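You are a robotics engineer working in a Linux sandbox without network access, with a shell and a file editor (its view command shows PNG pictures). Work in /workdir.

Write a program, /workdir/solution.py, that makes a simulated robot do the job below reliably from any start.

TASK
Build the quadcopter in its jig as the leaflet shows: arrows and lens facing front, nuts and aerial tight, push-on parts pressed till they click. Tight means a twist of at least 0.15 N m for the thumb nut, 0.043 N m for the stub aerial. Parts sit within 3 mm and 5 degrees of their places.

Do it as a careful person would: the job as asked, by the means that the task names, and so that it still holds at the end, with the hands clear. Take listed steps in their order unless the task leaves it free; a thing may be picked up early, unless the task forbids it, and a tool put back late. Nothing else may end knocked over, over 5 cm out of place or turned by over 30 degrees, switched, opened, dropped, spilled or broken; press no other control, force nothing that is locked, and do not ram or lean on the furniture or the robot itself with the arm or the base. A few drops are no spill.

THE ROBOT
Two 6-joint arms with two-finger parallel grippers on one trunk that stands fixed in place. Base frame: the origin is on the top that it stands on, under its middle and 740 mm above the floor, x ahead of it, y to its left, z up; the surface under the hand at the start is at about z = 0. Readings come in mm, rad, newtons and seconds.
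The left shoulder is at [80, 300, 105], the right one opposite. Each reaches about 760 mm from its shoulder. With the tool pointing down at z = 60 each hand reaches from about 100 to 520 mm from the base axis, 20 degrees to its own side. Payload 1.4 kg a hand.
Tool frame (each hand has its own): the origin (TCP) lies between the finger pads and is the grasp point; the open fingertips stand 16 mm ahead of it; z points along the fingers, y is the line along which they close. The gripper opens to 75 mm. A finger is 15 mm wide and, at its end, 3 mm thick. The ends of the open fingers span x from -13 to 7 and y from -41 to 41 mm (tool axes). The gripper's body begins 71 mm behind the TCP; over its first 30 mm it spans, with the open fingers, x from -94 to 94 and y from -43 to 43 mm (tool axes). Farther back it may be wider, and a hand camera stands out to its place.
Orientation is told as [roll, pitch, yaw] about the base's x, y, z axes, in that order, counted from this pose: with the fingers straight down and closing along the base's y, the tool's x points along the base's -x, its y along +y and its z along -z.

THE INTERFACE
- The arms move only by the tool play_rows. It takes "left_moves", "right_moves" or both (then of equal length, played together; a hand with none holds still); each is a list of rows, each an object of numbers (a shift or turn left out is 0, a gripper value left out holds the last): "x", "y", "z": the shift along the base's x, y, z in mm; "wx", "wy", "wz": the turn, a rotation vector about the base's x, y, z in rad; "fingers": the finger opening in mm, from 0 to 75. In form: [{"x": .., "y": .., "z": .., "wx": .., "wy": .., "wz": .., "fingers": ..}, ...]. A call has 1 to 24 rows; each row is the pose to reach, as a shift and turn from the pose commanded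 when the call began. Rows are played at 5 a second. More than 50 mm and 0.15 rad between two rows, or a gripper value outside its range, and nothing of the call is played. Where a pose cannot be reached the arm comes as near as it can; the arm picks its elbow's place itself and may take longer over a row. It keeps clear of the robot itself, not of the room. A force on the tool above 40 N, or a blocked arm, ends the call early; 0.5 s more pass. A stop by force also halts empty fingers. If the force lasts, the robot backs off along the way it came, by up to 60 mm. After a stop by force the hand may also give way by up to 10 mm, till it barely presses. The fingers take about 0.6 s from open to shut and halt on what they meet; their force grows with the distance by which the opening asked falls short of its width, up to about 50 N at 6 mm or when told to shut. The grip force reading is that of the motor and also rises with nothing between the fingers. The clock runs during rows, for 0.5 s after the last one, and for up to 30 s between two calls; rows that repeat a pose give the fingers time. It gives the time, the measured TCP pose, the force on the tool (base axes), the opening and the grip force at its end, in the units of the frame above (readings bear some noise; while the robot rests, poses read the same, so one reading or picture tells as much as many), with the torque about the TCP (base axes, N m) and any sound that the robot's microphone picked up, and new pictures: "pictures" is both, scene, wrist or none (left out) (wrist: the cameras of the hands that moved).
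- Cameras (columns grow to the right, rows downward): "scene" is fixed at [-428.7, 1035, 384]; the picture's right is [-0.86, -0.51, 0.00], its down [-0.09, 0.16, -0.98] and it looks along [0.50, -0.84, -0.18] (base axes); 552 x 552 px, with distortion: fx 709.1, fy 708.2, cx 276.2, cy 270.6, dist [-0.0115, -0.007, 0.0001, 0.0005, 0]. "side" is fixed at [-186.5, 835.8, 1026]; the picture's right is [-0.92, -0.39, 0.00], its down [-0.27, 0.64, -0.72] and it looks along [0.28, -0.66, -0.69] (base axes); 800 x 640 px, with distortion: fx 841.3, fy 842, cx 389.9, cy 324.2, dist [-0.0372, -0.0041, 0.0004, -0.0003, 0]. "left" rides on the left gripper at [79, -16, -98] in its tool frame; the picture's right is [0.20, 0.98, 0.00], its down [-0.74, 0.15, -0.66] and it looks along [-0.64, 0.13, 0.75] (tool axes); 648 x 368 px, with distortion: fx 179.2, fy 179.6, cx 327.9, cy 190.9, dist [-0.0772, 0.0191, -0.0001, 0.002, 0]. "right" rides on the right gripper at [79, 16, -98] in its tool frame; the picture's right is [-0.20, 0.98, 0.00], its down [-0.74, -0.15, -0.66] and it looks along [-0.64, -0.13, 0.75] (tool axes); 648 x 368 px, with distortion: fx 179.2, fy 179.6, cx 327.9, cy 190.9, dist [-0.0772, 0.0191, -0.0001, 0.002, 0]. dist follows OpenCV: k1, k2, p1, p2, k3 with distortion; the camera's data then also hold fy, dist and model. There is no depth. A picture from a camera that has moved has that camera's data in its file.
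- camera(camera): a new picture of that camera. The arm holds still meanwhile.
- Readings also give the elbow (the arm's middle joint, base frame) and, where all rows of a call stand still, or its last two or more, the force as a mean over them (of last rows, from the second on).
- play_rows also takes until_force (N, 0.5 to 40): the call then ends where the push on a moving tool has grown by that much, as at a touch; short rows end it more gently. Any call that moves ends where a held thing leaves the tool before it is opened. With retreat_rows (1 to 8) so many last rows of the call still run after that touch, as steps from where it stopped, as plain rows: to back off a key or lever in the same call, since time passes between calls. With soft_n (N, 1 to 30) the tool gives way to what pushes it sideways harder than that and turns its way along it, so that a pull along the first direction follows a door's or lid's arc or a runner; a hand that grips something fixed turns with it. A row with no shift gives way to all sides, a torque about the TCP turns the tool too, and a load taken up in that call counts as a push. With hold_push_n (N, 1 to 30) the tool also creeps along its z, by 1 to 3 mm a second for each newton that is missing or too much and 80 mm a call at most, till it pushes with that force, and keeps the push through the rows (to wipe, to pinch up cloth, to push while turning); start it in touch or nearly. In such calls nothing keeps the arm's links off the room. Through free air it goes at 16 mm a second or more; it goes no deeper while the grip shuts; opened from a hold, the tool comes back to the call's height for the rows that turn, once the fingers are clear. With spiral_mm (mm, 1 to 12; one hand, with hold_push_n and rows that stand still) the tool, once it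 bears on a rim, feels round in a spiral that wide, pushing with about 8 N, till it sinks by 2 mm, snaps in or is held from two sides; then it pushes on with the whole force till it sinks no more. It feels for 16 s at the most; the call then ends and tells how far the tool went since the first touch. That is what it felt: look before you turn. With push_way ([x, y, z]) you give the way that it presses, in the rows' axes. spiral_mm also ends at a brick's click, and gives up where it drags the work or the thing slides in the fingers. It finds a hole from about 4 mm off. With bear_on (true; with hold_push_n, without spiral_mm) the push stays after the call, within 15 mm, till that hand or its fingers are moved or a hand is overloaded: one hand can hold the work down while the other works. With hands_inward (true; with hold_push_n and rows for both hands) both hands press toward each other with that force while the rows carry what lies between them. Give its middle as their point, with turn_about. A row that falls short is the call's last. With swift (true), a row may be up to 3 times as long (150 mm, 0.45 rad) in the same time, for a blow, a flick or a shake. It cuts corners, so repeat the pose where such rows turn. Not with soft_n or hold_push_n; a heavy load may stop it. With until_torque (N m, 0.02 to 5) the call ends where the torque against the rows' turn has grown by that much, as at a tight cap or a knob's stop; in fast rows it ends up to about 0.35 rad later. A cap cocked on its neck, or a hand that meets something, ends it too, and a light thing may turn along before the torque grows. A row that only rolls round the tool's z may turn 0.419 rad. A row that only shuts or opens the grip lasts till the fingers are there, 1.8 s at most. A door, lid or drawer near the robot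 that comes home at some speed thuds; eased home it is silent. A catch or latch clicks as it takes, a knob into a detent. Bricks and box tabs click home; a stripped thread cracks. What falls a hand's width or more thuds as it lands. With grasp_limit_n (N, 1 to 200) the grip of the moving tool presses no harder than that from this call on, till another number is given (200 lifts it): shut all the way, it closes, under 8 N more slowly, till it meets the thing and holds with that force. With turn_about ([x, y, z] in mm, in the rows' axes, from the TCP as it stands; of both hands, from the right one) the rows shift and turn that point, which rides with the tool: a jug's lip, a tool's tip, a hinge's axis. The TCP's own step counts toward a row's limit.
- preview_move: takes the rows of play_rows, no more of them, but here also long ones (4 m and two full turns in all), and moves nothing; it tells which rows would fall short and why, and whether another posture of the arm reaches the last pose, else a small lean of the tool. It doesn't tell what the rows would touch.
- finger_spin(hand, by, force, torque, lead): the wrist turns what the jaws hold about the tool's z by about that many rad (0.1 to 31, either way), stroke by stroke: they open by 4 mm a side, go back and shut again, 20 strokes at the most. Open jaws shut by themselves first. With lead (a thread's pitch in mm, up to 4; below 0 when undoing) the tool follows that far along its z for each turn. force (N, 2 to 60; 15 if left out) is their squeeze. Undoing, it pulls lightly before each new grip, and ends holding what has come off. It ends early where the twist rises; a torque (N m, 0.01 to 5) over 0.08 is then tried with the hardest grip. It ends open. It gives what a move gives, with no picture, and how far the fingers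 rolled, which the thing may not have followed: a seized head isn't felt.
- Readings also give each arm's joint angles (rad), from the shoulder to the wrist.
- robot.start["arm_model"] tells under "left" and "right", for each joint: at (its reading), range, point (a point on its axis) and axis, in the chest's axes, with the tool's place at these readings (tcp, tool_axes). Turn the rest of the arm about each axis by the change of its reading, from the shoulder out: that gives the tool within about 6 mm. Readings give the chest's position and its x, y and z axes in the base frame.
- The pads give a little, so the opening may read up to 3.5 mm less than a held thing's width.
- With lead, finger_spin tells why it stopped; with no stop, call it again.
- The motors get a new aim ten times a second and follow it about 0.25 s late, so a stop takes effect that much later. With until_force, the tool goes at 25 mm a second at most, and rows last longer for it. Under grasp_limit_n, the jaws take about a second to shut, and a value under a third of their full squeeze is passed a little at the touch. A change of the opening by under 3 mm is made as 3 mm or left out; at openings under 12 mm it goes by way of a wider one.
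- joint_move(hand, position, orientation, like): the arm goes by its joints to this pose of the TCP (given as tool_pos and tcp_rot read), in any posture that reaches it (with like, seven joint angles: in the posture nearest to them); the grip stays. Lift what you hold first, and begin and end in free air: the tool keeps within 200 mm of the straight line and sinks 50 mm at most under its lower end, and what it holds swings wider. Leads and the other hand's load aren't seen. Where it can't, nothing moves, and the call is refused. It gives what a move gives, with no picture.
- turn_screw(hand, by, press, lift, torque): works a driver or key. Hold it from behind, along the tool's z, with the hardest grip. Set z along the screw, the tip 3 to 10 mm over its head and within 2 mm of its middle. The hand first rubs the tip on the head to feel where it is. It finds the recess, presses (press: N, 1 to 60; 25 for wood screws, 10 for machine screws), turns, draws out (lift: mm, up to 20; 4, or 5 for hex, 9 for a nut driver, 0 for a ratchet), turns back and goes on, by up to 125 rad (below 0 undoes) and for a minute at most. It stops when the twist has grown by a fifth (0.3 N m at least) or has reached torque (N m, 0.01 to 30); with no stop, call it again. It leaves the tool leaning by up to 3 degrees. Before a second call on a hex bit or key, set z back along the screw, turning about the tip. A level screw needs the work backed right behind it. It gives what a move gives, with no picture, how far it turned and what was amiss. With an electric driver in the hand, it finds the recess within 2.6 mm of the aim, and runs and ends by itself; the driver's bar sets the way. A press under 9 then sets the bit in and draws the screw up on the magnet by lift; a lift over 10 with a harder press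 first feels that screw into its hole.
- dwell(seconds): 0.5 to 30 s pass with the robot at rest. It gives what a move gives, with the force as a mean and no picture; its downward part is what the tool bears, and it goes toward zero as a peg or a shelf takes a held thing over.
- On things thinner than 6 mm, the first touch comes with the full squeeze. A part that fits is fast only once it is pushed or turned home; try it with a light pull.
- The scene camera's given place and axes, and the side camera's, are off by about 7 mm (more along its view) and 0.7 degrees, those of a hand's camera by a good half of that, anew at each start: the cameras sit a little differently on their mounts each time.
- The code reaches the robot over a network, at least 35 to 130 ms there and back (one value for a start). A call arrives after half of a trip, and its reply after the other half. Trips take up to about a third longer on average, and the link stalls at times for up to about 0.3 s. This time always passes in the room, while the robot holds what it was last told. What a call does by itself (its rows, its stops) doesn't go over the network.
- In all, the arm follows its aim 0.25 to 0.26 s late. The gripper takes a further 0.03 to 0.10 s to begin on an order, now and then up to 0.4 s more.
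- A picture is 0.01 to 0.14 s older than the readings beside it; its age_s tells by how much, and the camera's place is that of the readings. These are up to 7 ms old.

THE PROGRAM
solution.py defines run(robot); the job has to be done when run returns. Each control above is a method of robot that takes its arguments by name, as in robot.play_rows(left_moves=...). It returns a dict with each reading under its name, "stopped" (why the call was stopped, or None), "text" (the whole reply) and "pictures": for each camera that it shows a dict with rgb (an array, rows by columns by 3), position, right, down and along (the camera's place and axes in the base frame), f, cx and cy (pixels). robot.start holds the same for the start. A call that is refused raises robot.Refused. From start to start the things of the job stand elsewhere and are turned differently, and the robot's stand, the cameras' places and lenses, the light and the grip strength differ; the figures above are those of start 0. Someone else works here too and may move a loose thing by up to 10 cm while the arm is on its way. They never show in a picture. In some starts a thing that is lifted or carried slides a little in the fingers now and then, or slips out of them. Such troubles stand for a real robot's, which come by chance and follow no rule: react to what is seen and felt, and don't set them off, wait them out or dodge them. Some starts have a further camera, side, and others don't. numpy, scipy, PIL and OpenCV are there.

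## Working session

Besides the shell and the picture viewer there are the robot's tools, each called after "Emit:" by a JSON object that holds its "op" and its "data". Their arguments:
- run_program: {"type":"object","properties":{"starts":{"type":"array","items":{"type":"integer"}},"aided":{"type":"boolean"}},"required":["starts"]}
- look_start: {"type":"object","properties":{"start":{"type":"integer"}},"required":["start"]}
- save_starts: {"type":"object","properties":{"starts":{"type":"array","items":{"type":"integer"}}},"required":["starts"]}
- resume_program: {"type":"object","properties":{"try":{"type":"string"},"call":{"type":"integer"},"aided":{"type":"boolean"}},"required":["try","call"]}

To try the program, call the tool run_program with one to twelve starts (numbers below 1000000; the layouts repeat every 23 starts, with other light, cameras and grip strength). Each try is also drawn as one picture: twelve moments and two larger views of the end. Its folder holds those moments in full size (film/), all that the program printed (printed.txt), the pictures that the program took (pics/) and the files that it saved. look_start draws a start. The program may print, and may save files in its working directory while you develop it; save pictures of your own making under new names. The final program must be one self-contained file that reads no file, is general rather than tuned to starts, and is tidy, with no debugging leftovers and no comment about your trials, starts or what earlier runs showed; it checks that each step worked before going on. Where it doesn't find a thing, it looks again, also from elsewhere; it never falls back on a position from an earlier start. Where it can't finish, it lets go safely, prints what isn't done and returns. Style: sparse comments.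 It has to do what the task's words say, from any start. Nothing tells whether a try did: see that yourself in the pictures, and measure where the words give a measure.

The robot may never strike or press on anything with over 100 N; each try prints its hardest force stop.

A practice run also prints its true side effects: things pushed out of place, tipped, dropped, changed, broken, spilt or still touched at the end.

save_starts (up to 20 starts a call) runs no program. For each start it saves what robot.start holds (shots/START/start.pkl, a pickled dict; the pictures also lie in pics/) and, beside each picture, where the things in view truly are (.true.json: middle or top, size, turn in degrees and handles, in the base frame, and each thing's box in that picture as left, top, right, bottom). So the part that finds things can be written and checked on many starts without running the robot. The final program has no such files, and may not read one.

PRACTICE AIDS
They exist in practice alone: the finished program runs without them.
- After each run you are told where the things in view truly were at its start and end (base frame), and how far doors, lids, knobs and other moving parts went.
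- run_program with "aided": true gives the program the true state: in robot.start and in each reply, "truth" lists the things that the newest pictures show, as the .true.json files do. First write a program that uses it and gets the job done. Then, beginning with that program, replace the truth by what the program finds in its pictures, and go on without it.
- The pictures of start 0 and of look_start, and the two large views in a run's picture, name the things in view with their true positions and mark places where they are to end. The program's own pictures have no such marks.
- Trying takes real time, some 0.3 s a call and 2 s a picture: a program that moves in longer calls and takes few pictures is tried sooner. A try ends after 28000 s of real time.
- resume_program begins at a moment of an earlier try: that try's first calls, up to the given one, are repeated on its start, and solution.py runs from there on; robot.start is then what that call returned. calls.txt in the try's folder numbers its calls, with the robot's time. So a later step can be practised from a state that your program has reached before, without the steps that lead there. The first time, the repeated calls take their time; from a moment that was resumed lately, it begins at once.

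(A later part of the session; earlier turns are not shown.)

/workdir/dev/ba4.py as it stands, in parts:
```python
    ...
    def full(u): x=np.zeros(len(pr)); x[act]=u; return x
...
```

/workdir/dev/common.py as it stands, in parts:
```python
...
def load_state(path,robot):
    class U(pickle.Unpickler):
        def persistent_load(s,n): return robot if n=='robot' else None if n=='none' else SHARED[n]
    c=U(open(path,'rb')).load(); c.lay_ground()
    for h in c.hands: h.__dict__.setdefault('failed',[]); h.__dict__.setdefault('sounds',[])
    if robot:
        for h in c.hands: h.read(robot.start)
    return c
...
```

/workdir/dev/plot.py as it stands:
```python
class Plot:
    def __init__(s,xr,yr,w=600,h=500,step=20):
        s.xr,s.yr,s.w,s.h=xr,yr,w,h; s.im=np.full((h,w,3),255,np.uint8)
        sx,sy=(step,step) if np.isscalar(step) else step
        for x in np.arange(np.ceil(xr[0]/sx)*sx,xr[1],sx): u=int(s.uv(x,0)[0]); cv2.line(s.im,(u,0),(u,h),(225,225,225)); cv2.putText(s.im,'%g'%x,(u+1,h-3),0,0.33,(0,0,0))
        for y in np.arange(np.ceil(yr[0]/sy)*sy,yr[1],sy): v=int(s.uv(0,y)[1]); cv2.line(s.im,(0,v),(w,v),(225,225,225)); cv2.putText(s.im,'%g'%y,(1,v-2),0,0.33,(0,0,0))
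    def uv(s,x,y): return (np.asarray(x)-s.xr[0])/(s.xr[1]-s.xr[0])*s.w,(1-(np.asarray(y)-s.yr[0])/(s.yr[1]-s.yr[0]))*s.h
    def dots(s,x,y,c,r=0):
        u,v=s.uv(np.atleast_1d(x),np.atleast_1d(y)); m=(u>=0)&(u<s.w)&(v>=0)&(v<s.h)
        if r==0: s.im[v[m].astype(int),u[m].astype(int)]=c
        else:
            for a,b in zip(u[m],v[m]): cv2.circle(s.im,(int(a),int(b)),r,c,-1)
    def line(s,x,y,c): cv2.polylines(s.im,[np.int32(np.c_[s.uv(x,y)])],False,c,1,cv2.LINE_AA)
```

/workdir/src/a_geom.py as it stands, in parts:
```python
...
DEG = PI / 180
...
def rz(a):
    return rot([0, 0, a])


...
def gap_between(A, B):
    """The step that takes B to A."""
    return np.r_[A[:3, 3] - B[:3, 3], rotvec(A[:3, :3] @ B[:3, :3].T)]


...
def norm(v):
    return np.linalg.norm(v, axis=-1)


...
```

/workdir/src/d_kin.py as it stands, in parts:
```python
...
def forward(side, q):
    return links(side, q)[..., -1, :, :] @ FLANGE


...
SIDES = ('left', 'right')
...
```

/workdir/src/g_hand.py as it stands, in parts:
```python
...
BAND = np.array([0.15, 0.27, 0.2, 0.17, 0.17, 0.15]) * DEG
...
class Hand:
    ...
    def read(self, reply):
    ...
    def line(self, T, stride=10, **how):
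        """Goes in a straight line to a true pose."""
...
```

```bash
cd /workdir && cat > /tmp/pp.py <<'E'
exec(open('dev/lib.py').read())
P=pickle.load(open('runs/%s/plays.pkl'%sys.argv[1],'rb'))
a,b=map(float,sys.argv[2:4])
for p in P:
    if a<=p['t']<=b:
        print(p['n'],p['t'],'r',len(p['aims']),'daim',((p['aims'][-1]-p['a0'])/DEG).round(2),'dq',((p['q']-p['q0'])/DEG).round(2),'lead',((p['aims'][-1]-p['q'])/DEG).round(2),p['force'])
print(p['q'])
E
python /tmp/pp.py 034_start30 1432 1470 | cut -c1-200; grep -n 'battery' runs/034_start30/log.txt | head -3
```

```text
584 1433.6 r 6 daim [-0.    2.95  0.45  0.35  1.09 -0.16] dq [ 0.03  0.09  0.2  -0.1   0.28 -0.07] lead [-0.03  2.41  1.26 -0.37  0.55  0.06] [ 0.6 -0.5  9.2]
585 1435.5 r 5 daim [ 0.    1.53  1.21 -0.57  0.52 -0.01] dq [-0.04 -0.25  0.59 -0.42  0.09  0.07] lead [ 0.01  4.19  1.88 -0.52  0.98 -0.02] [-0.3  0.3 13.2]
586 1437.2 r 4 daim [-0.06  1.24  0.83 -0.32  0.41 -0.01] dq [ 0.1   0.35 -0.26  0.14  0.17  0.  ] lead [-0.14  5.07  2.96 -0.98  1.22 -0.04] [-0.4 -0.6 16. ]
587 1439.8 r 9 daim [ 0.06 -5.15 -2.99  0.96 -1.71  0.04] dq [-0.11 -0.16 -0.2   0.17 -0.37 -0.01] lead [ 0.02  0.09  0.16 -0.19 -0.11  0.01] [ 0.2 -0.4  0.2]
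588 1441.6 r 3 daim [0. 0. 0. 0. 0. 0.] dq [-0.   -0.06  0.32 -0.33 -0.08 -0.01] lead [ 0.03  0.15 -0.15  0.14 -0.03  0.02] [ 0.1 -0.8  0.3]
589 1443.0 r 3 daim [-0.03  1.03 -6.75  5.78 -0.   -0.03] dq [-0.02  0.59 -6.17  5.34  0.07 -0.04] lead [ 0.02  0.59 -0.73  0.58 -0.1   0.03] [-1.4 -1.2 -0.2]
590 1445.4 r 4 daim [-0.03  1.62 -7.61  5.79 -0.   -0.03] dq [-0.06  2.43 -9.38  6.95 -0.01 -0.06] lead [ 0.05 -0.22  1.04 -0.58 -0.1   0.06] [-1.9 -1.9 -1.1]
591 1449.2 r 15 daim [-42.23 -63.4   64.05  -6.7   -4.43 -43.21] dq [-42.2  -63.05  64.46  -7.12  -4.28 -43.16] lead [ 0.   -0.38  0.14  0.14 -0.26 -0.  ] [-1.8  0.  -1.2]
592 1452.1 r 8 daim [ -5.85  23.37   6.16  -1.98   8.66 -21.4 ] dq [ -5.51  22.99   5.99  -1.39   8.17 -21.56] lead [-0.01  0.13  0.51 -0.49  0.42  0.01] [2.2 0.6 0.1]
593 1453.5 r 1 daim [0. 0. 0. 0. 0. 0.] dq [ 0.06  0.    0.02 -0.02 -0.02  0.06] lead [-0.13  0.18  0.36 -0.35  0.34 -0.11] [ 1.2  0.5 -0.4]
594 1455.3 r 3 daim [0. 0. 0. 0. 0. 0.] dq [ 0.01  0.22 -0.06  0.02  0.   -0.13] lead [-0.14 -0.04  0.43 -0.37  0.34  0.02] [ 0.9  0.1 -0.2]
595 1458.1 r 9 daim [-19.39 -32.63  30.26 -25.96 -10.16  -0.54] dq [-18.99 -32.34  30.21 -25.65  -9.4   -0.44] lead [-0.54 -0.33  0.47 -0.68 -0.43 -0.08] [-0.6  0.1 -0.2]
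596 1459.1 r 1 daim [0. 0. 0. 0. 0. 0.] dq [ 0.03 -0.01  0.01  0.    0.01  0.03] lead [-0.41 -0.29  0.36 -0.48 -0.33 -0.14] [ 0.9 -0.6 -0.3]
597 1460.5 r 2 daim [-0.16  1.74  3.27 -4.82 -0.18  0.86] dq [-0.08  0.88  3.58 -5.   -0.08  0.7 ] lead [-0.49  0.57  0.05 -0.3  -0.43  0.03] [-0.1  0.4  0.8]
598 1461.9 r 2 daim [-0.09  0.83  0.95 -1.44 -0.1  -0.26] dq [-0.69  1.11  1.05 -1.7  -0.46 -0.43] lead [ 0.11  0.28 -0.05 -0.04 -0.08  0.2 ] [1.2 0.1 0.5]
599 1463.0 r 1 daim [ 0.57 -0.78 -0.32  0.44  0.57  0.32] dq [ 0.41 -0.06 -0.24  0.15  0.24  0.24] lead [ 0.27 -0.44 -0.13  0.24  0.25  0.27] [-0.1 -0.3 -0.3]
600 1464.0 r 1 daim [ 0.35 -0.23  0.03  0.11  0.11  0.07] dq [ 0.31 -0.33  0.06  0.03  0.04  0.38] lead [ 0.31 -0.34 -0.16  0.32  0.32 -0.04] [ 0.3  0.4 -0.4]
601 1465.7 r 3 daim [0. 0. 0. 0. 0. 0.] dq [ 0.17 -0.17 -0.01  0.03  0.06  0.  ] lead [ 0.14 -0.17 -0.15  0.29  0.25 -0.04] [ 0.4 -0.4 -1. ]
602 1466.7 r 1 daim [0. 0. 0. 0. 0. 0.] dq [0. 0. 0. 0. 0. 0.] lead [ 0.14 -0.17 -0.15  0.29  0.25 -0.04] [-0.7 -0.2 -0.4]
603 1468.4 r 3 daim [ 0.06 -1.53 -4.31  5.77  0.01  0.06] dq [ 0.01 -1.67 -3.83  5.39 -0.04  0.02] lead [ 0.19 -0.03 -0.63  0.67  0.3   0.  ] [ 0.  -0.3 -2. ]
[-0.34  0.47  1.3   1.27  1.99 -1.2 ]
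240:== battery [208. 226.] left last cost 1.0 pen 0.0 tilt 9/9 t 1340.3
286:Trying again: the battery does not go into its place.
290:== battery [312. 204.] left last cost 1.0 pen 0.0 tilt 9/9 t 1618.3
```

```bash
cd /workdir && python /tmp/pp.py 034_start30 1470 1512 | cut -c1-200
```

```text
604 1472.4 r 15 daim [  -8.59   77.78 -105.27   31.4    10.76   75.74] dq [  -7.97   77.71 -104.74   30.47   11.31   75.85] lead [-0.43  0.05 -1.17  1.61 -0.24 -0.11] [ 3.8 -2.6  0. ]
605 1474.0 r 4 daim [-4.27 -2.29  4.94 -3.63 -0.88 -4.59] dq [-4.44 -1.45  3.81 -1.84 -0.55 -4.52] lead [-0.15 -0.71  0.35 -0.76 -0.4  -0.07] [ 1.2 -1.   0. ]
606 1475.1 r 1 daim [0. 0. 0. 0. 0. 0.] dq [0. 0. 0. 0. 0. 0.] lead [-0.15 -0.53  0.29 -0.52 -0.31 -0.1 ] [ 1.9  0.  -1. ]
607 1476.6 r 1 daim [-0.19 -0.62  1.67 -2.01 -0.17  0.73] dq [-0.11 -1.22  2.54 -2.57 -0.04  0.3 ] lead [-0.23  0.06 -0.58  0.04 -0.44  0.33] [ 3.7 -3.5  0.7]
608 1477.7 r 1 daim [0. 0. 0. 0. 0. 0.] dq [ 0.01  0.18 -0.2   0.11  0.    0.08] lead [-0.24 -0.12 -0.39 -0.06 -0.44  0.24] [ 0.7 -0.9 -0.1]
609 1479.2 r 1 daim [-0.13  0.65 -0.41  0.43 -0.16  0.13] dq [-0.26 -0.03 -0.12  0.19 -0.49  0.04] lead [-0.11  0.55 -0.68  0.18 -0.12  0.34] [ 0.9 -0.5  0.1]
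610 1480.3 r 1 daim [ 0.35  0.34 -0.21  0.05  0.58  0.09] dq [ 0.2   0.4  -0.01 -0.15  0.19  0.12] lead [ 0.04  0.49 -0.88  0.38  0.27  0.31] [-5.1  2.9 -1.7]
611 1481.4 r 1 daim [ 0.21 -0.06  0.    0.2   0.13 -0.02] dq [ 0.12 -0.2   0.37 -0.18  0.06  0.11] lead [ 0.13  0.63 -1.24  0.77  0.33  0.18] [ 3.5 -2.7 -0.1]
612 1482.5 r 1 daim [ 0.01  0.14 -0.    0.13  0.07 -0.43] dq [-0.04  0.01 -0.07  0.36  0.   -0.49] lead [ 0.17  0.76 -1.17  0.54  0.4   0.23] [-1.4  1.2 -1.5]
613 1484.1 r 4 daim [-0.01 -1.5   3.81 -3.04  0.06  0.35] dq [-0.05 -0.83  1.88 -1.63  0.06  0.19] lead [ 0.21  0.09  0.75 -0.88  0.4   0.39] [ 3.  -2.   3.4]
614 1485.2 r 1 daim [ 0.    0.38 -2.07  1.93  0.    0.  ] dq [ 0.07 -0.17 -0.36  0.47  0.1   0.05] lead [ 0.15  0.64 -0.95  0.58  0.3   0.34] [ 0.3  0.4 -0.2]
615 1486.2 r 1 daim [ 0.    1.13 -1.74  1.12 -0.53  0.11] dq [ 0.07  1.79 -3.4   2.13 -0.1   0.05] lead [ 0.08 -0.03  0.71 -0.43 -0.13  0.4 ] [-2.4  2.1 -1.9]
616 1487.2 r 1 daim [0. 0. 0. 0. 0. 0.] dq [ 0.    0.04 -0.13  0.05  0.04 -0.  ] lead [ 0.07 -0.07  0.83 -0.48 -0.18  0.4 ] [-0.7  0.8 -1.6]
617 1488.8 r 1 daim [ 0.06 -0.86  1.34 -0.98  0.    0.05] dq [-0.03 -1.15  2.81 -1.79 -0.17  0.12] lead [ 0.16  0.21 -0.64  0.32 -0.01  0.33] [ 3.4 -1.9  0.8]
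618 1489.8 r 1 daim [ 0.05  0.43 -1.2   0.8   0.32 -0.07] dq [ 0.03  0.32 -1.78  1.09  0.22  0.07] lead [ 0.18  0.33 -0.06  0.04  0.08  0.19] [ 0.7  0.2 -1.4]
619 1490.9 r 1 daim [ 0.06  0.11  0.76 -0.46 -0.05 -0.45] dq [ 0.04  0.09  1.1  -0.41 -0.04 -0.39] lead [ 0.2   0.35 -0.4  -0.02  0.08  0.13] [ 0.5 -0.1 -0.8]
620 1492.0 r 1 daim [ 0.02  0.02 -0.56  0.27 -0.01  0.25] dq [ 0.06  0.13 -1.29  0.61  0.07  0.02] lead [ 0.16  0.24  0.33 -0.35 -0.    0.35] [-4.8  1.9 -1.6]
621 1494.0 r 6 daim [-0.05 -1.22  3.77 -2.88 -0.21  0.22] dq [ 0.01 -1.69  4.19 -2.95 -0.06  0.05] lead [ 0.1   0.71 -0.1  -0.29 -0.16  0.52] [ 2.9 -2.6  3.3]
622 1495.2 r 1 daim [ 0.    0.19 -0.99  1.16  0.   -0.07] dq [-0.26  0.55 -1.04  0.92 -0.31  0.16] lead [ 0.37  0.34 -0.05 -0.04  0.16  0.29] [-4.8  4.2 -2.6]
623 1496.4 r 1 daim [ 0.13  0.95 -2.39  1.67  0.3   0.15] dq [ 0.29  0.79 -2.05  1.33  0.21  0.07] lead [ 0.21  0.5  -0.39  0.29  0.25  0.38] [-4.5  3.4 -2.1]
624 1497.4 r 1 daim [0. 0. 0. 0. 0. 0.] dq [-0.01 -0.04  0.01 -0.05  0.01 -0.02] lead [ 0.22  0.54 -0.4   0.34  0.25  0.4 ] [-1.4  1.2 -1.8]
625 1499.0 r 1 daim [ 0.08  0.16 -0.18  0.13  0.11  0.09] dq [ 0.09  0.08 -0.03  0.05  0.01  0.1 ] lead [ 0.2   0.63 -0.55  0.42  0.35  0.38] [ 0.2  0.2 -0.9]
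626 1500.8 r 5 daim [-0.01 -1.4   3.57 -2.86  0.1  -0.02] dq [-0.01 -0.65  1.88 -1.27  0.04 -0.01] lead [ 0.19 -0.12  1.15 -1.17  0.41  0.37] [ 1.4 -1.2  1.4]
627 1501.9 r 1 daim [ 0.    0.58 -2.43  2.18  0.    0.  ] dq [-0.04 -0.16  0.25 -0.09 -0.01 -0.04] lead [ 0.23  0.62 -1.53  1.11  0.42  0.41] [-0.7  0.1 -2.1]
628 1503.0 r 1 daim [-0.63  1.05 -1.64  0.94  0.04 -0.76] dq [-0.26  1.25 -2.94  2.03  0.27 -0.31] lead [-0.13  0.42 -0.23  0.02  0.19 -0.03] [-5.2  3.5 -2.4]
629 1504.0 r 1 daim [-0.17 -0.84  0.76 -0.65 -0.55  0.24] dq [-0.14 -0.03  0.1  -0.15 -0.13  0.14] lead [-0.16 -0.39  0.43 -0.48 -0.23  0.07] [ 1.1 -1.2  0. ]
630 1505.2 r 1 daim [-0.03 -0.17  0.27 -0.34 -0.1  -0.05] dq [-0.1  -0.09  0.23 -0.28 -0.2  -0.06] lead [-0.09 -0.47  0.47 -0.54 -0.13  0.09] [-1.7  1.3 -1.7]
631 1506.8 r 4 daim [ 0.06 -0.73  3.09 -2.43  0.37  0.  ] dq [-0.06 -1.1   2.47 -1.85  0.13 -0.09] lead [ 0.02 -0.1   1.09 -1.11  0.11  0.18] [ 0.8 -1.   1.7]
632 1508.0 r 1 daim [ 0.    0.52 -2.18  1.98  0.    0.  ] dq [ 0.17  0.43 -1.49  1.24  0.07  0.08] lead [-0.14 -0.01  0.4  -0.37  0.03  0.09] [-4.   2.9 -1.7]
633 1509.0 r 1 daim [ 0.6   0.03  0.09  0.62 -0.25  0.22] dq [ 0.23  0.21  0.    0.55 -0.05  0.3 ] lead [ 0.22 -0.19  0.48 -0.3  -0.17  0.01] [ 0.4 -0.7 -0.6]
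634 1510.2 r 1 daim [ 0.1  -0.2   0.09 -0.44 -0.04 -0.24] dq [ 0.03 -0.06 -0.36 -0.07 -0.11 -0.27] lead [ 0.3  -0.34  0.93 -0.67 -0.11  0.04] [ 4.8 -2.   0.2]
635 1511.3 r 1 daim [ 0.07 -0.12  0.12 -0.21  0.07  0.24] dq [ 0.07  0.04 -0.27  0.17 -0.04  0.17] lead [ 0.3  -0.49  1.32 -1.05  0.    0.11] [-0.5  0.4 -0.8]
[-0.34  0.47  1.3   1.27  1.99 -1.2 ]
```

```bash
cd /workdir && cat > /tmp/p3.py <<'E'
exec(open('dev/lib.py').read())
rows=[]
for f in sorted(glob.glob('runs/034_start*/plays.pkl')):
    P=pickle.load(open(f,'rb')); r=[]
    for p in P:
        if len(p['aims'])==1 and abs(p['aims'][0]-p['a0']).max()>1e-6 and not p['stopped']:
            r.append(np.r_[p['q'][2],(p['aims'][-1]-p['q'])/DEG,(p['q']-p['q0'])/DEG,p['force'],(p['aims'][-1]-p['a0'])/DEG])
    if not r: continue
    r=np.array(r); print(f,len(r))
    for lo,hi in ((0.3,.7),(.7,.9),(.9,1.2),(1.2,1.6),(1.6,3)):
        m=(r[:,0]>lo)&(r[:,0]<=hi)
        if m.sum()>8: print('  q2',lo,hi,m.sum(),'lead sd',r[m,1:7].std(0).round(2),'lead*dir',np.median((r[m,1:7]-r[m,1:7].mean(0))*np.sign(r[m,7:13]),0).round(2),'F sd',r[m,13:16].std(0).round(1))
P=pickle.load(open('runs/034_start30/plays.pkl','rb')); print([p['q'] for p in P if p['n']==615])
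E
python /tmp/p3.py
```

```text
runs/034_start24/plays.pkl 382
  q2 0.7 0.9 34 lead sd [0.13 0.5  0.65 0.51 0.14 0.17] lead*dir [0.06 0.3  0.25 0.2  0.06 0.04] F sd [2.9 1.8 0.8]
  q2 0.9 1.2 103 lead sd [0.12 0.4  0.42 0.33 0.19 0.21] lead*dir [0.04 0.24 0.17 0.14 0.06 0.06] F sd [1.7 2.  0.9]
  q2 1.2 1.6 114 lead sd [0.14 0.39 0.39 0.35 0.22 0.23] lead*dir [0.06 0.25 0.21 0.18 0.09 0.06] F sd [1.2 1.2 0.7]
  q2 1.6 3 130 lead sd [0.16 0.32 0.31 0.3  0.2  0.21] lead*dir [0.07 0.2  0.16 0.18 0.08 0.08] F sd [1.2 0.9 0.9]
runs/034_start28/plays.pkl 1657
  q2 0.7 0.9 189 lead sd [0.14 0.51 0.82 0.68 0.2  0.19] lead*dir [0.05 0.22 0.04 0.12 0.08 0.07] F sd [2.  2.4 1.3]
  q2 0.9 1.2 362 lead sd [0.15 0.44 0.49 0.36 0.24 0.22] lead*dir [0.05 0.24 0.13 0.14 0.04 0.1 ] F sd [1.9 1.7 1. ]
  q2 1.2 1.6 888 lead sd [0.16 0.41 0.4  0.34 0.28 0.24] lead*dir [0.04 0.24 0.16 0.08 0.07 0.1 ] F sd [1.6 1.2 0.9]
  q2 1.6 3 214 lead sd [0.19 0.43 0.38 0.37 0.28 0.24] lead*dir [0.06 0.27 0.21 0.17 0.08 0.08] F sd [1.1 1.  1.1]
runs/034_start30/plays.pkl 374
  q2 0.3 0.7 31 lead sd [0.13 0.43 0.59 0.4  0.16 0.16] lead*dir [ 0.01  0.28 -0.04 -0.03  0.08  0.04] F sd [2.8 1.9 1.2]
  q2 0.7 0.9 107 lead sd [0.17 0.5  0.75 0.52 0.19 0.17] lead*dir [0.08 0.28 0.08 0.12 0.06 0.07] F sd [2.6 2.  1.2]
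  q2 0.9 1.2 50 lead sd [0.12 0.36 0.51 0.41 0.23 0.19] lead*dir [0.03 0.28 0.14 0.16 0.07 0.07] F sd [1.9 1.5 0.7]
  q2 1.2 1.6 148 lead sd [0.16 0.38 0.34 0.29 0.2  0.23] lead*dir [0.06 0.28 0.16 0.13 0.04 0.1 ] F sd [1.4 1.5 0.8]
  q2 1.6 3 38 lead sd [0.19 0.27 0.32 0.31 0.24 0.24] lead*dir [0.07 0.22 0.21 0.12 0.1  0.08] F sd [0.8 0.7 0.5]
runs/034_start33/plays.pkl 280
  q2 0.9 1.2 61 lead sd [0.13 0.4  0.44 0.33 0.18 0.19] lead*dir [0.02 0.21 0.08 0.13 0.1  0.09] F sd [1.5 1.7 0.8]
  q2 1.2 1.6 178 lead sd [0.14 0.37 0.34 0.29 0.23 0.21] lead*dir [0.01 0.25 0.18 0.13 0.08 0.08] F sd [1.4 1.3 0.8]
  q2 1.6 3 33 lead sd [0.14 0.3  0.27 0.2  0.21 0.19] lead*dir [0.05 0.18 0.14 0.07 0.05 0.08] F sd [1.1 1.  0.6]
runs/034_start34/plays.pkl 179
  q2 1.2 1.6 139 lead sd [0.14 0.37 0.37 0.29 0.17 0.19] lead*dir [0.05 0.21 0.15 0.11 0.02 0.06] F sd [1.6 1.2 0.9]
  q2 1.6 3 24 lead sd [0.25 0.46 0.44 0.38 0.2  0.28] lead*dir [0.02 0.21 0.23 0.15 0.04 0.1 ] F sd [0.8 0.8 0.8]
runs/034_start36/plays.pkl 267
  q2 0.7 0.9 23 lead sd [0.12 0.4  0.56 0.43 0.22 0.23] lead*dir [0.04 0.15 0.13 0.21 0.13 0.12] F sd [2.7 1.4 0.9]
  q2 0.9 1.2 110 lead sd [0.13 0.41 0.44 0.35 0.23 0.2 ] lead*dir [0.03 0.22 0.04 0.06 0.06 0.08] F sd [1.8 2.  0.8]
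  q2 1.2 1.6 80 lead sd [0.15 0.3  0.33 0.31 0.22 0.22] lead*dir [0.07 0.18 0.12 0.13 0.07 0.07] F sd [1.6 1.3 0.8]
  q2 1.6 3 50 lead sd [0.15 0.34 0.34 0.29 0.17 0.21] lead*dir [0.05 0.25 0.22 0.19 0.07 0.09] F sd [1.1 0.7 1. ]
[array([-0.65,  0.92,  0.69,  1.39,  1.73,  0.88])]
```

```bash
cd /workdir && grep -E '^(## step|==|Trying|!!!!|While|missing|clearing|gone)' runs/034_start28/log.txt | cut -c1-130 | head -24; awk '/^== thumb nut/{f=1} f' runs/034_start28/log.txt | grep -v -E '^(jig|held)' | awk '/refused/{print; exit} 1' | tail -16 | cut -c1-220
```

```text
missing []
## step 0 call 58 cpu 73
== motor arm [232.  42.] right last cost 2.3 pen 0.0 tilt 9/9 t 181.1
## step 1 call 81 cpu 76
== motor arm [404.  57.] right last cost 2.0 pen 0.0 tilt 0/0 t 249.2
## step 2 call 117 cpu 78
== motor arm [279. 157.] left last cost 2.1 pen 0.0 tilt 9/9 t 121.4
Trying again: the left arm was held up on its way.
While recovering: the left arm was held up on its way.
== motor arm [123. -37.] right last cost 0.3 pen 0.0 tilt 0/0 t 314.0
## step 3 call 165 cpu 84
== motor arm [507. 315.] left via cost 4.7 pen 0.2 tilt 0/0 t 359.8
== motor arm [206. -23.] right last cost 0.3 pen 0.0 tilt 0/0 t 400.3
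## step 4 call 209 cpu 89
== power board [ 387. -320.] right last cost 0.3 pen 0.0 tilt 0/0 t 477.4
## step 5 call 231 cpu 91
== thumb nut [328. 219.] left last cost 5.3 pen 0.0 tilt 18/18 t 441.3
Trying again: a move was refused: row 1 steps farther than a row can; nothing moved.
!!!! GIVEUP the thumb nut could not be made fast
## step 6 call 268 cpu 93
== thumb nut [410. 211.] left via cost 6.7 pen 0.0 tilt 0/0 t 585.3
gone #49 sup 0.00 ext 125 match -0.69 shown 1.00 thumb nut
Trying again: something has been moved.
== thumb nut [335. 314.] left via cost 6.7 pen 0.0 tilt 0/0 t 605.8
== thumb nut [328. 219.] left last cost 5.3 pen 0.0 tilt 18/18 t 441.3
hover #41 sup 0.86 ext 160 match 0.49 shown 1.00 [ 1.7 -1.9  0.  -0.  -0.  -0.2] gap 39.4 F [ 1.  -0.6  0.2]
closed #42 sup 0.70 ext 142 match 0.43 shown 0.99 [ 0.   0.4 -0.   0.  -0.  -0. ] gap 23.6 F [-1.1 -0.3  1.2] [-0.8  0.8  0.8  0.1  0.2  0.2]
goal [404.4 -44.5  37.8]
lined up [-0.2  0.1 14.9  0.1  0.3  0. ]
lowered [ 1.5  0.5 12.6 -0.2 -0.4  0.1] gap 23.6 F [ 0.9 -1.4  3.8]  TRUE [[420.0, -45.0, 60.0], -127.0, 0, [51.0, 70.0]]
lined up [-0.2  1.1 13.   0.2  0.2 -0. ]
lowered [ 0.8  0.4  9.  -0.  -0.1  0.1] gap 23.6 F [ 0.2 -0.4 -0.2]  TRUE [[419.0, -46.0, 57.0], -127.0, 0, [48.0, 67.0]]
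lowered [-0.2 -0.6  4.4 -0.1 -0.1  0.1] gap 23.6 F [ 1.  -0.5  2. ]  TRUE [[419.0, -46.0, 52.0], -127.0, 0, [43.0, 62.0]]
 stroke turned 0.87 gap 22.7 F [-2.6  2.2  0.8] [-0.06, -0.2, -0.09] stops so far: 1, the hardest at 41 N | stopped in row 6 (left hand): t TRUE [[423.0, -46.0, 52.0], 169.0, 6, [41.0, 63.0]]
 stroke on gap 22.8 F [-18.1  17.5   2.4] [-0.65, -0.56, -0.12] stops so far: 1, the hardest at 41 N TRUE [[424.0, -47.0, 52.0], 164.0, 6, [41.0, 64.0]]
 stroke turned 2.23 gap 24.2 F [-25.8  25.1  -0.8] [-0.69, -0.56, -0.16] stops so far: 1, the hardest at 41 N TRUE [[422.0, -47.0, 53.0], 95.0, 3, [42.0, 63.0]]
 stroke turned 5.23 gap 38.2 F [2.  5.3 5.1] [-0.19, -0.03, 0.07] stops so far: 1, the hardest at 41 N TRUE [[419.0, -46.0, 52.0], 73.0, 0, [42.0, 61.0]]
 stroke turned 5.56 gap 34.8 F [-1.6  1.7 -1.2] [0.04, 0.06, -0.02] stops so far: 2, the hardest at 46 N | stopped in row 3 (left hand): t TRUE [[419.0, -46.0, 52.0], 72.0, 0, [42.0, 61.0]]
Trying again: a move was refused: row 1 steps farther than a row can; nothing moved.
```

```bash
cd /workdir && grep -h -B0 '^blocked' runs/034_start*/log.txt | cut -c1-150; grep -H -E '^(held up)' runs/034_start*/log.txt | cut -c10-260 | head -20
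```

```text
blocked [ 2.   0.9 12.  -0.2 -0.7  0.1] gap 68.8 F [-1.5  0.1 -0.2] 
--
blocked [-2.7  0.6 -3.8  0.   0.6  0.1] gap 68.8 F [ 3.8 -0.4 -0.5] 
--
blocked [ 1.6  0.7  4.5  0.2 -0.5 -0.1] gap 35.2 F [5.9 2.4 0.2] 
--
blocked [ 7.3 -0.1 25.7  0.7 -2.8  0.4] gap 25.4 F [-1.2 -5.3 21. ] stops so far: 2, the hardest at 46 N
--
blocked [-0.1 -2.4  2.6 -0.5  0.3 -0.1] gap 27.0 F [-1.2 -1.3 -0.3] 
--
blocked [ 0.8 -0.7  9.8 -0.1 -0.3  0. ] gap 30.1 F [ 4.2 -0.1  1.3] 
--
blocked [ 0.8 -0.4  9.5 -0.1 -0.4 -0.2] gap 30.1 F [2.5 0.3 1. ] 
--
blocked [-2.6  0.9  2.5 -0.1  0.8  0.1] gap 30.1 F [-3.6  0.4 -0.9] 
--
blocked [ 2.8 -0.2  4.8 -0.  -0.6  0.1] gap 30.1 F [-3.4  0.3 -0.9] 
start24/log.txt:held up  [0.87 0.81 0.75 1.42 1.55 1.61] [0.87 0.79 0.76 1.48 1.55 1.61]
start24/log.txt:held up  [1.13 0.45 1.58 1.04 1.6  0.56] [1.1  0.48 1.54 1.01 1.55 0.52]
start24/log.txt:held up left hand out of reach, approached as far as the arm can: row 3 (row 3: the arm would meet the robot's body; short by 5.0 mm and 0.0 rad) [0.55 0.08 2.3  1.3  1.33 0.37] [0.55 0.1  2.33 1.25 1.33 0.37]
start24/log.txt:held up  [ 0.79  0.9   0.68  1.39  1.7  -1.66] [ 0.79  0.91  0.66  1.45  1.7  -1.66]
start24/log.txt:held up  [ 1.31  0.    2.08  1.05  1.68 -1.36] [ 1.3  -0.01  2.09  0.98  1.7  -1.37]
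start28/log.txt:held up  [-0.82  0.84  0.71  1.43  1.74 -1.57] [-0.82  0.84  0.71  1.5   1.75 -1.57]
start28/log.txt:held up  [-1.05  0.26  1.91  0.96  1.75 -1.54] [-1.03  0.24  1.92  0.9   1.75 -1.51]
start28/log.txt:held up stops so far: 2, the hardest at 46 N [-0.2   0.81  0.95  1.43  1.44  0.66] [-0.19  0.8   0.97  1.49  1.44  0.66]
start28/log.txt:held up stops so far: 2, the hardest at 46 N [-0.4   0.73  1.07  1.46  1.25  1.15] [-0.39  0.73  1.07  1.4   1.27  1.19]
start28/log.txt:held up stops so far: 2, the hardest at 46 N [-0.2   0.8   0.96  1.44  1.44  0.67] [-0.2   0.8   0.97  1.49  1.44  0.67]
start28/log.txt:held up stops so far: 2, the hardest at 46 N [-0.41  0.74  1.06  1.46  1.25  1.15] [-0.4   0.74  1.05  1.41  1.27  1.19]
start28/log.txt:held up stops so far: 2, the hardest at 46 N [ 0.34 -0.07  2.16  0.74  1.4  -1.31] [ 0.3  -0.06  2.2   0.96  1.58 -1.28]
start28/log.txt:held up stops so far: 2, the hardest at 46 N [ 0.21 -0.    2.3   1.06  1.76 -1.26] [ 0.3  -0.06  2.2   0.96  1.58 -1.28]
start28/log.txt:held up stops so far: 2, the hardest at 46 N [-1.02  0.88  0.61  1.44  1.44  1.86] [-1.02  0.87  0.64  1.51  1.44  1.87]
start28/log.txt:held up stops so far: 2, the hardest at 46 N [-0.79 -0.01  2.12  0.89  1.75 -1.29] [-0.81  0.12  1.95  1.02  1.75 -1.32]
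start28/log.txt:held up stops so far: 2, the hardest at 46 N [ 0.6   0.82  0.81  1.47  1.57 -0.99] [ 0.6   0.85  0.82  1.44  1.57 -0.99]
start28/log.txt:held up stops so far: 2, the hardest at 46 N [ 0.55  0.78  0.86  1.48  1.57 -1.03] [ 0.56  0.74  0.85  1.51  1.57 -1.03]
start28/log.txt:held up stops so far: 2, the hardest at 46 N [0.5  0.72 0.97 1.25 1.64 0.47] [0.5  0.73 1.02 1.22 1.64 0.47]
start28/log.txt:held up stops so far: 2, the hardest at 46 N [ 0.1  -0.05  2.23  0.8   1.59  0.08] [ 0.09 -0.08  2.2   0.83  1.58  0.07]
start28/log.txt:held up stops so far: 2, the hardest at 46 N [0.43 0.59 1.21 1.29 1.57 1.99] [0.43 0.61 1.23 1.27 1.57 1.98]
```

```bash
cd /workdir && cat > /tmp/p4.py <<'E'
exec(open('dev/lib.py').read())
for f in sorted(glob.glob('runs/034_start*/plays.pkl')):
    P=pickle.load(open(f,'rb')); d=f.split('/')[1]
    ck=sorted(glob.glob('runs/%s/ck_*_s0.pkl'%d))
    if not ck: continue
    c=load_state(ck[0],None)
    for side in SIDES:
        L=[p for p in P if p['side']==side and p['aims'][-1][3]>1.44]
        print(d,side,'off',(c.cal.errors[side][:6]).round(3),'n',len(L),'max q3',max([p['q'][3] for p in P if p['side']==side]).round(3))
        bad=[p for p in L if p['aims'][-1][3]-p['q'][3]>0.03]
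        for p in bad[:3]: print('     ',p['t'],p['q'],p['aims'][-1][3].round(2),p['force'],p['torque'],len(p['aims']))
E
python /tmp/p4.py
```

```text
034_start24 left off [-0.    0.   -0.02  0.07 -0.01 -0.02] n 11 max q3 1.497
      2223.4 [-0.75  0.9   0.66  1.47  1.58  0.01] 1.54 [-2.5  2.8 -2. ] [-0.07 -0.11  0.05] 1
034_start24 right off [-0.    0.01 -0.01  0.1   0.01  0.06] n 6 max q3 1.425
      391.2 [0.87 0.81 0.74 1.42 1.55 1.61] 1.48 [3.7 3.6 0.8] [ 0.04 -0.07  0.02] 20
      392.8 [0.87 0.81 0.75 1.42 1.55 1.61] 1.48 [ 0.9  0.2 -0.5] [ 0.12 -0.15  0.05] 4
      2344.4 [ 0.8   0.78  0.78  1.42  1.7  -1.65] 1.46 [-0.8 -0.4 -1.4] [ 0.08 -0.08  0.01] 30
034_start28 left off [ 0.    0.01 -0.02  0.09 -0.01 -0.04] n 18 max q3 1.459
      336.5 [-0.82  0.84  0.71  1.43  1.74 -1.57] 1.5 [-0.3  0.3 -0.7] [-0.06 -0.13  0.  ] 12
      338.0 [-0.82  0.84  0.71  1.43  1.74 -1.57] 1.5 [-1.7  1.1 -1.6] [-0.09 -0.12  0.01] 4
      562.8 [-0.77  0.94  0.64  1.39  1.9   1.43] 1.48 [-2.6  2.2  0.8] [-0.06 -0.2  -0.09] 6
034_start28 right off [ 0.   -0.01 -0.02  0.06 -0.    0.02] n 20 max q3 1.519
      3605.6 [ 0.6   0.86  0.74  1.5   1.57 -0.98] 1.53 [-2.4 -2.6 -0.5] [ 0.    0.   -0.01] 2
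      3609.2 [ 0.55  0.77  0.85  1.48  1.57 -1.03] 1.51 [3.9 2.9 1.1] [ 0.    0.02 -0.03] 4
      3610.7 [ 0.55  0.78  0.86  1.48  1.57 -1.03] 1.51 [0.8 1.3 0.7] [ 0.03  0.03 -0.01] 4
034_start30 left off [ 0.    0.01 -0.02  0.06 -0.02  0.03] n 24 max q3 1.492
      787.5 [-0.7   0.83  0.89  1.43  1.44 -1.96] 1.46 [ 1.7 -1.3 -0.1] [-0.01  0.02 -0.04] 24
      870.7 [-0.69  0.82  0.91  1.41  1.44 -1.95] 1.45 [0.4 0.8 0.3] [ 0.02  0.05 -0.03] 24
034_start30 right off [ 0.01  0.02 -0.02 -0.03  0.02 -0.02] n 19 max q3 1.519
034_start33 left off [-0.    0.   -0.01  0.02 -0.04  0.06] n 0 max q3 1.438
034_start33 right off [ 0.01  0.01 -0.01 -0.02 -0.01 -0.02] n 38 max q3 1.516
      688.4 [ 0.58  0.6   1.28  1.09  1.3  -0.9 ] 1.47 [-1.3  0.3 -0.7] [-0.1  -0.05 -0.06] 41
034_start34 left off [ 0.01  0.01 -0.01 -0.01  0.02 -0.02] n 60 max q3 1.528
      830.4 [-0.76  0.86  0.83  1.18  1.72  0.52] 1.45 [ 1.5 -2.2  0.8] [-0.06 -0.04 -0.08] 27
      838.0 [-0.78  0.85  0.85  1.16  1.43 -0.43] 1.44 [ 0.1  0.9 -1.5] [ 0.09 -0.07 -0.03] 19
      1442.8 [-0.89  0.61  1.26  1.    1.38 -0.55] 1.48 [ 0.3  0.4 -1.6] [ 0.16 -0.02 -0.04] 40
034_start34 right off [ 0.    0.   -0.02 -0.03 -0.   -0.05] n 0 max q3 1.441
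034_start36 left off [-0.01 -0.   -0.01  0.04 -0.04  0.08] n 47 max q3 1.484
      944.2 [-0.77  0.8   0.91  1.14  1.41 -0.79] 1.46 [-1.1  1.2 -0.8] [ 0.05 -0.02  0.  ] 31
      951.0 [-0.78  0.94  0.65  1.43  1.32 -1.39] 1.46 [-2.9  2.8 -2.2] [-0.11 -0.1  -0.09] 31
034_start36 right off [ 0.01  0.01 -0.02  0.04  0.02  0.04] n 5 max q3 1.486
```

```bash
cd /workdir && cat > /tmp/pq.py <<'E'
exec(open('dev/lib.py').read())
P=pickle.load(open('runs/%s/plays.pkl'%sys.argv[1],'rb'))
a,b=map(float,sys.argv[2:4])
for p in P:
    if a<=p['t']<=b:
        F=lambda q:forward(p['side'],q); g=lambda x,y:gap_between(F(x),F(y))[:3].round(1)
        print(p['n'],p['t'],'r',len(p['aims']),'daim',g(p['aims'][-1],p['a0']),'moved',g(p['q'],p['q0']),'lead',g(p['aims'][-1],p['q']),((p['aims'][-1]-p['q'])/DEG).round(2)[1:4],p['force'],p['q'][2].round(2))
E
python /tmp/pq.py 034_start24 1306 1316;echo; python /tmp/pq.py 034_start24 1328 1339; echo; python /tmp/pq.py 034_start30 1483 1493
```

```text
540 1306.3 r 4 daim [0. 0. 0.] moved [ 0.5 -0.2  0.6] lead [2.1 1.  3.3] [ 0.69 -1.9   1.02] [-4.8  1.  -0.5] 0.81
541 1307.8 r 4 daim [  0.4  -0.5 -22.2] moved [  1.8  -0.2 -22.6] lead [-0.2  1.   1.9] [-0.14 -0.03  0.11] [ 0.7 -0.3  0.9] 0.87
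542 1308.8 r 1 daim [0. 0. 0.] moved [-0.  -0.1  0.4] lead [-0.4  1.3 -1.4] [ 0.13  0.16 -0.1 ] [ 0.8 -0.2  0. ] 0.87
543 1310.0 r 1 daim [ 2.3  1.8 -9.9] moved [  1.4   1.5 -10.7] lead [ 0.5  1.6 -0.6] [ 0.25 -0.26  0.01] [0.1 0.  0.1] 0.91
544 1310.9 r 1 daim [ 0.6 -0.5  0.9] moved [-0.   0.7  0.9] lead [ 1.2  0.5 -0.6] [ 0.41 -0.62  0.21] [4.4 0.  0.5] 0.91
545 1311.8 r 1 daim [ 1.  -2.   0.8] moved [ 3.1 -1.6  6.9] lead [-0.9  0.1 -6.7] [ 0.64  0.25 -0.17] [-1.5  0.1 -0.2] 0.89
546 1313.2 r 1 daim [ 0.9 -0.1  6.7] moved [-0.3 -1.2 -0.1] lead [0.3 1.2 0.1] [-0.02 -0.02 -0.08] [-4.5  1.2 -0.1] 0.89
547 1314.7 r 3 daim [0. 0. 0.] moved [0.3 1.4 0.3] lead [ 0.  -0.2 -0.2] [ 0.19 -0.36  0.32] [ 1.3 -0.6  0.4] 0.9

554 1328.2 r 4 daim [  0.6   0.5 -21.1] moved [  1.5   0.8 -20.8] lead [ 0.2  1.7 -1. ] [-0.04  0.42 -0.53] [ 0.5 -0.2 -0.1] 0.85
555 1329.1 r 1 daim [0. 0. 0.] moved [-0.1  0.  -0.2] lead [ 0.1  1.9 -1.5] [ 0.12  0.22 -0.31] [ 0.3 -0.4  0.5] 0.85
556 1330.4 r 2 daim [  2.2  -0.1 -15.5] moved [  2.2   0.8 -16.5] lead [ 0.1  1.  -0.5] [-0.06  0.18 -0.22] [ 2.7 -0.7  0.5] 0.9
557 1331.4 r 1 daim [-1.1  0.3  3.7] moved [-0.1  0.3  2.5] lead [-0.9  1.   0.7] [-0.55  0.82 -0.42] [ 4.8 -0.3 -0.3] 0.89
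558 1332.5 r 2 daim [ 0.9 -0.2 -4.7] moved [ 1.1 -0.4 -2.8] lead [-1.1  1.1 -1.1] [-0.44  1.03 -0.62] [ 4.  -0.9 -0.2] 0.91
559 1333.7 r 1 daim [-0.5  0.2 -6.9] moved [ 0.3  0.2 -1.7] lead [-1.9  1.1 -6.3] [ 0.34  0.58 -0.23] [ 5.1 -1.5  0.8] 0.92
560 1334.7 r 1 daim [-2.7  0.2 -1.7] moved [-3.9  0.7 -5.4] lead [-0.6  0.7 -2.6] [ 0.34 -0.19  0.24] [ 3.8 -0.4 -0.5] 0.93
561 1335.8 r 1 daim [ 0.6 -0.7  2.6] moved [ 1.4 -0.5  2.7] lead [-1.4  0.5 -2.7] [-0.1   0.7  -0.35] [4.5 0.2 0.1] 0.92
562 1337.3 r 3 daim [0. 0. 0.] moved [-0.6 -0.3 -1. ] lead [-0.8  0.8 -1.7] [-0.    0.32 -0.14] [-0.2  0.  -0.5] 0.93
563 1338.7 r 3 daim [ 1.  -0.2 26.2] moved [ 1.  -0.8 27.6] lead [-0.8  1.4 -3.1] [ 0.57 -0.51  0.55] [-5.9  1.4 -1.6] 0.86

613 1484.1 r 4 daim [ 0.6 -0.6 -4.5] moved [ 0.5 -1.  -1.5] lead [ 1.5 -0.1 -4. ] [ 0.09  0.75 -0.88] [ 3.  -2.   3.4] 0.75
614 1485.2 r 1 daim [-0.9  0.7  5.9] moved [-0.3  0.6  2.9] lead [ 0.8 -0.  -1. ] [ 0.64 -0.95  0.58] [ 0.3  0.4 -0.2] 0.75
615 1486.2 r 1 daim [ 1.5  1.  -1.4] moved [ 1.8 -0.2  0.4] lead [ 0.5  1.2 -2.8] [-0.03  0.71 -0.43] [-2.4  2.1 -1.9] 0.69
616 1487.2 r 1 daim [0. 0. 0.] moved [ 0.1 -0.2  0.2] lead [ 0.4  1.4 -3. ] [-0.07  0.83 -0.48] [-0.7  0.8 -1.6] 0.68
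617 1488.8 r 1 daim [0.4 0.3 1.1] moved [-0.8  1.  -3. ] lead [1.6 0.7 1.1] [ 0.21 -0.64  0.32] [ 3.4 -1.9  0.8] 0.73
618 1489.8 r 1 daim [-0.  -0.7  1.7] moved [ 0.8 -1.1  5.2] lead [ 0.8  1.1 -2.4] [ 0.33 -0.06  0.04] [ 0.7  0.2 -1.4] 0.7
619 1490.9 r 1 daim [-0.5  0.9 -4.2] moved [-1.7  1.6 -5.6] lead [ 2.   0.4 -1. ] [ 0.35 -0.4  -0.02] [ 0.5 -0.1 -0.8] 0.72
620 1492.0 r 1 daim [ 0.9 -0.3  2.3] moved [ 1.6 -0.8  4.6] lead [ 1.3  1.  -3.3] [ 0.24  0.33 -0.35] [-4.8  1.9 -1.6] 0.7
```

```bash
cd /workdir && cat > /tmp/p5.py <<'E'
exec(open('dev/lib.py').read())
R=[]
for f in sorted(glob.glob('runs/034_start*/plays.pkl')):
    P=pickle.load(open(f,'rb'))
    if '28' in f: P=[p for p in P if p['t']<560]
    last={}
    for p in P:
        if len(p['aims'])==1 and abs(p['aims'][0]-p['a0']).max()>1e-6 and not p['stopped'] and abs(p['force'][2])<2.2:
            F=lambda q:forward(p['side'],q); ax=rz(-p['q'][0])
            g=lambda x,y:ax@gap_between(F(x),F(y))[:3]
            R.append(np.r_[p['q'][2],(p['aims'][-1]-p['q0'])/DEG,(p['q']-p['q0'])/DEG,g(p['aims'][-1],p['q0']),g(p['q'],p['q0']),(p['aims'][-1]-p['a0'])/DEG,g(p['aims'][-1],p['a0'])])
R=np.array(R); np.save('/tmp/R.npy',R)
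ims=[]
def sc(x,y,lim,m,t):
    im=np.full((300,300,3),255,np.uint8); f=lambda v:np.int32(150+v/lim*150)
    cv2.line(im,(0,150),(300,150),(200,)*3); cv2.line(im,(150,0),(150,300),(200,)*3); cv2.line(im,(0,300),(300,0),(200,)*3)
    for a,b,c in zip(f(x),f(-y),m): cv2.circle(im,(int(a),int(b)),1,(255,0,0) if c else (0,0,200),-1)
    cv2.putText(im,'%s +-%g'%(t,lim),(5,15),0,0.5,(0,0,0)); return im
m=R[:,0]<0.95
for j in range(6): ims.append(sc(R[:,1+j],R[:,7+j],1.5,m,'q%d'%j))
for j in range(3): ims.append(sc(R[:,13+j],R[:,16+j],8,m,'drive '+'rtz'[j]))
for j in range(3): ims.append(sc(R[:,25+j],R[:,16+j],8,m,'daim '+'rtz'[j]))
from PIL import Image
Image.fromarray(np.vstack([np.hstack(ims[k:k+4]) for k in (0,4,8)])).save('pics/a.png')
E
python /tmp/p5.py
```

```text
(no output)
```

View /workdir/pics/a.png

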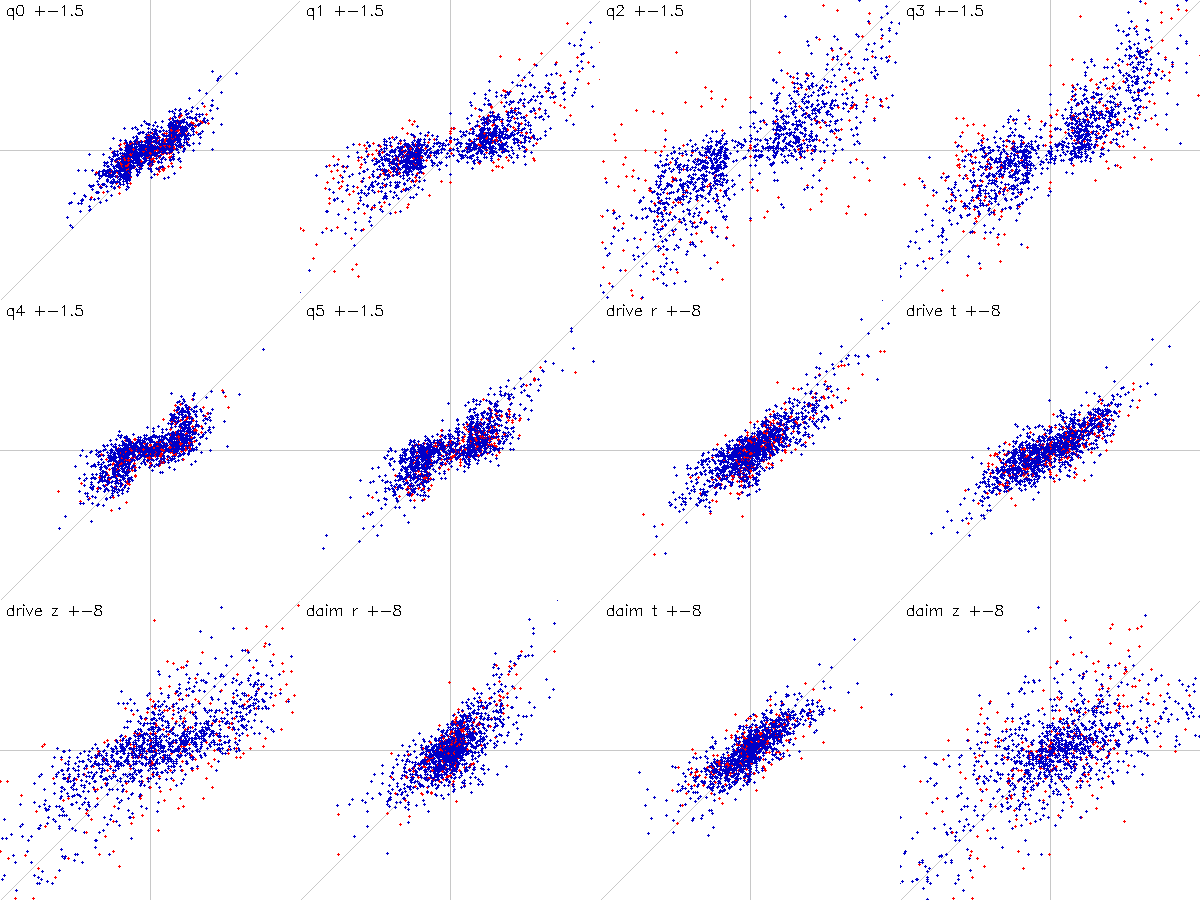

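```bash
cd /workdir && cat > /tmp/p6.py <<'E'
exec(open('dev/lib.py').read())
G=collections.defaultdict(list); H=collections.defaultdict(list)
for f in sorted(glob.glob('runs/034_start*/plays.pkl')):
    P=pickle.load(open(f,'rb'))
    if '28' in f: P=[p for p in P if p['t']<560]
    for i,p in enumerate(P):
        F=lambda q:forward(p['side'],q); ax=rz(-p['q'][0]); g=lambda x,y:ax@gap_between(F(x),F(y))[:3]
        if p['stopped'] or abs(p['force'][2])>2.2 or p['how'] or p['fingers']: continue
        n=len(p['aims']); d=abs(p['aims'][-1]-p['a0']).max()
        if d<1e-6:
            q=P[i-1]
            if q['side']==p['side'] and not q['fingers']: H[min(len(q['aims']),5)].append(g(p['q'],p['q0']))
            continue
        last=p['aims'][-1]-(p['aims'][-2] if n>1 else p['a0'])
        res=p['aims'][-1]-p['q']-BAND*np.clip((p['q']-p['q0'])/(0.1*DEG),-1,1)
        G[min(n,5),int(np.digitize(norm(g(p['aims'][-1],p['aims'][-1]-last)),[1.2,2.5,5]))].append(np.r_[g(p['q']+res,p['q']),res/DEG])
for k in sorted(G):
    a=np.array(G[k]); print(k,len(a),'mean',a.mean(0)[:3].round(2),'sd',a.std(0).round(2))
for k in sorted(H):
    a=np.array(H[k]); print('creep after',k,len(a),a.std(0).round(2))
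E
python /tmp/p6.py
```

```text
(1, 0) 176 mean [ 0.07 -0.09  0.12] sd [0.85 1.12 1.9  0.17 0.38 0.48 0.38 0.23 0.23]
(1, 1) 450 mean [0.14 0.03 0.29] sd [0.93 1.16 1.85 0.18 0.35 0.45 0.36 0.22 0.21]
(1, 2) 544 mean [ 0.21 -0.12  0.49] sd [0.89 1.19 1.62 0.17 0.32 0.46 0.34 0.22 0.23]
(1, 3) 319 mean [ 0.48 -0.02 -0.11] sd [1.08 1.29 1.89 0.19 0.35 0.41 0.39 0.22 0.22]
(2, 1) 29 mean [ 0.24  0.21 -0.26] sd [0.63 1.17 2.02 0.19 0.4  0.57 0.43 0.3  0.21]
(2, 2) 60 mean [ 0.15  0.04 -0.15] sd [0.53 1.2  1.5  0.21 0.26 0.33 0.29 0.19 0.2 ]
(2, 3) 176 mean [ 0.32 -0.03 -0.15] sd [0.67 0.89 1.26 0.17 0.27 0.33 0.3  0.2  0.21]
(3, 1) 63 mean [ 0.18  0.03 -0.66] sd [0.71 1.01 1.   0.2  0.27 0.39 0.35 0.27 0.21]
(3, 2) 3 mean [ 0.24  0.09 -0.42] sd [0.63 1.29 0.17 0.2  0.41 0.79 0.8  0.16 0.19]
(3, 3) 266 mean [-0.3   0.01  0.67] sd [0.8  1.13 1.83 0.2  0.31 0.37 0.3  0.21 0.26]
(4, 0) 183 mean [ 0.05 -0.17 -0.68] sd [0.84 1.11 3.61 0.17 0.38 0.4  0.35 0.32 0.25]
(4, 1) 71 mean [-0.12 -0.02 -0.95] sd [1.76 0.98 2.26 0.15 0.38 0.48 0.65 0.21 0.18]
(5, 0) 810 mean [ 0.2   0.27 -0.06] sd [1.58 1.09 1.63 0.18 0.32 0.42 0.38 0.25 0.5 ]
(5, 1) 2504 mean [-0.06 -0.07  0.14] sd [1.38 0.83 1.81 0.17 0.32 0.32 0.46 0.2  0.23]
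creep after 1 167 [0.23 0.38 0.32]
creep after 3 41 [0.22 0.25 0.2 ]
creep after 4 113 [0.18 0.24 0.23]
creep after 5 2232 [0.21 0.28 0.2 ]
```

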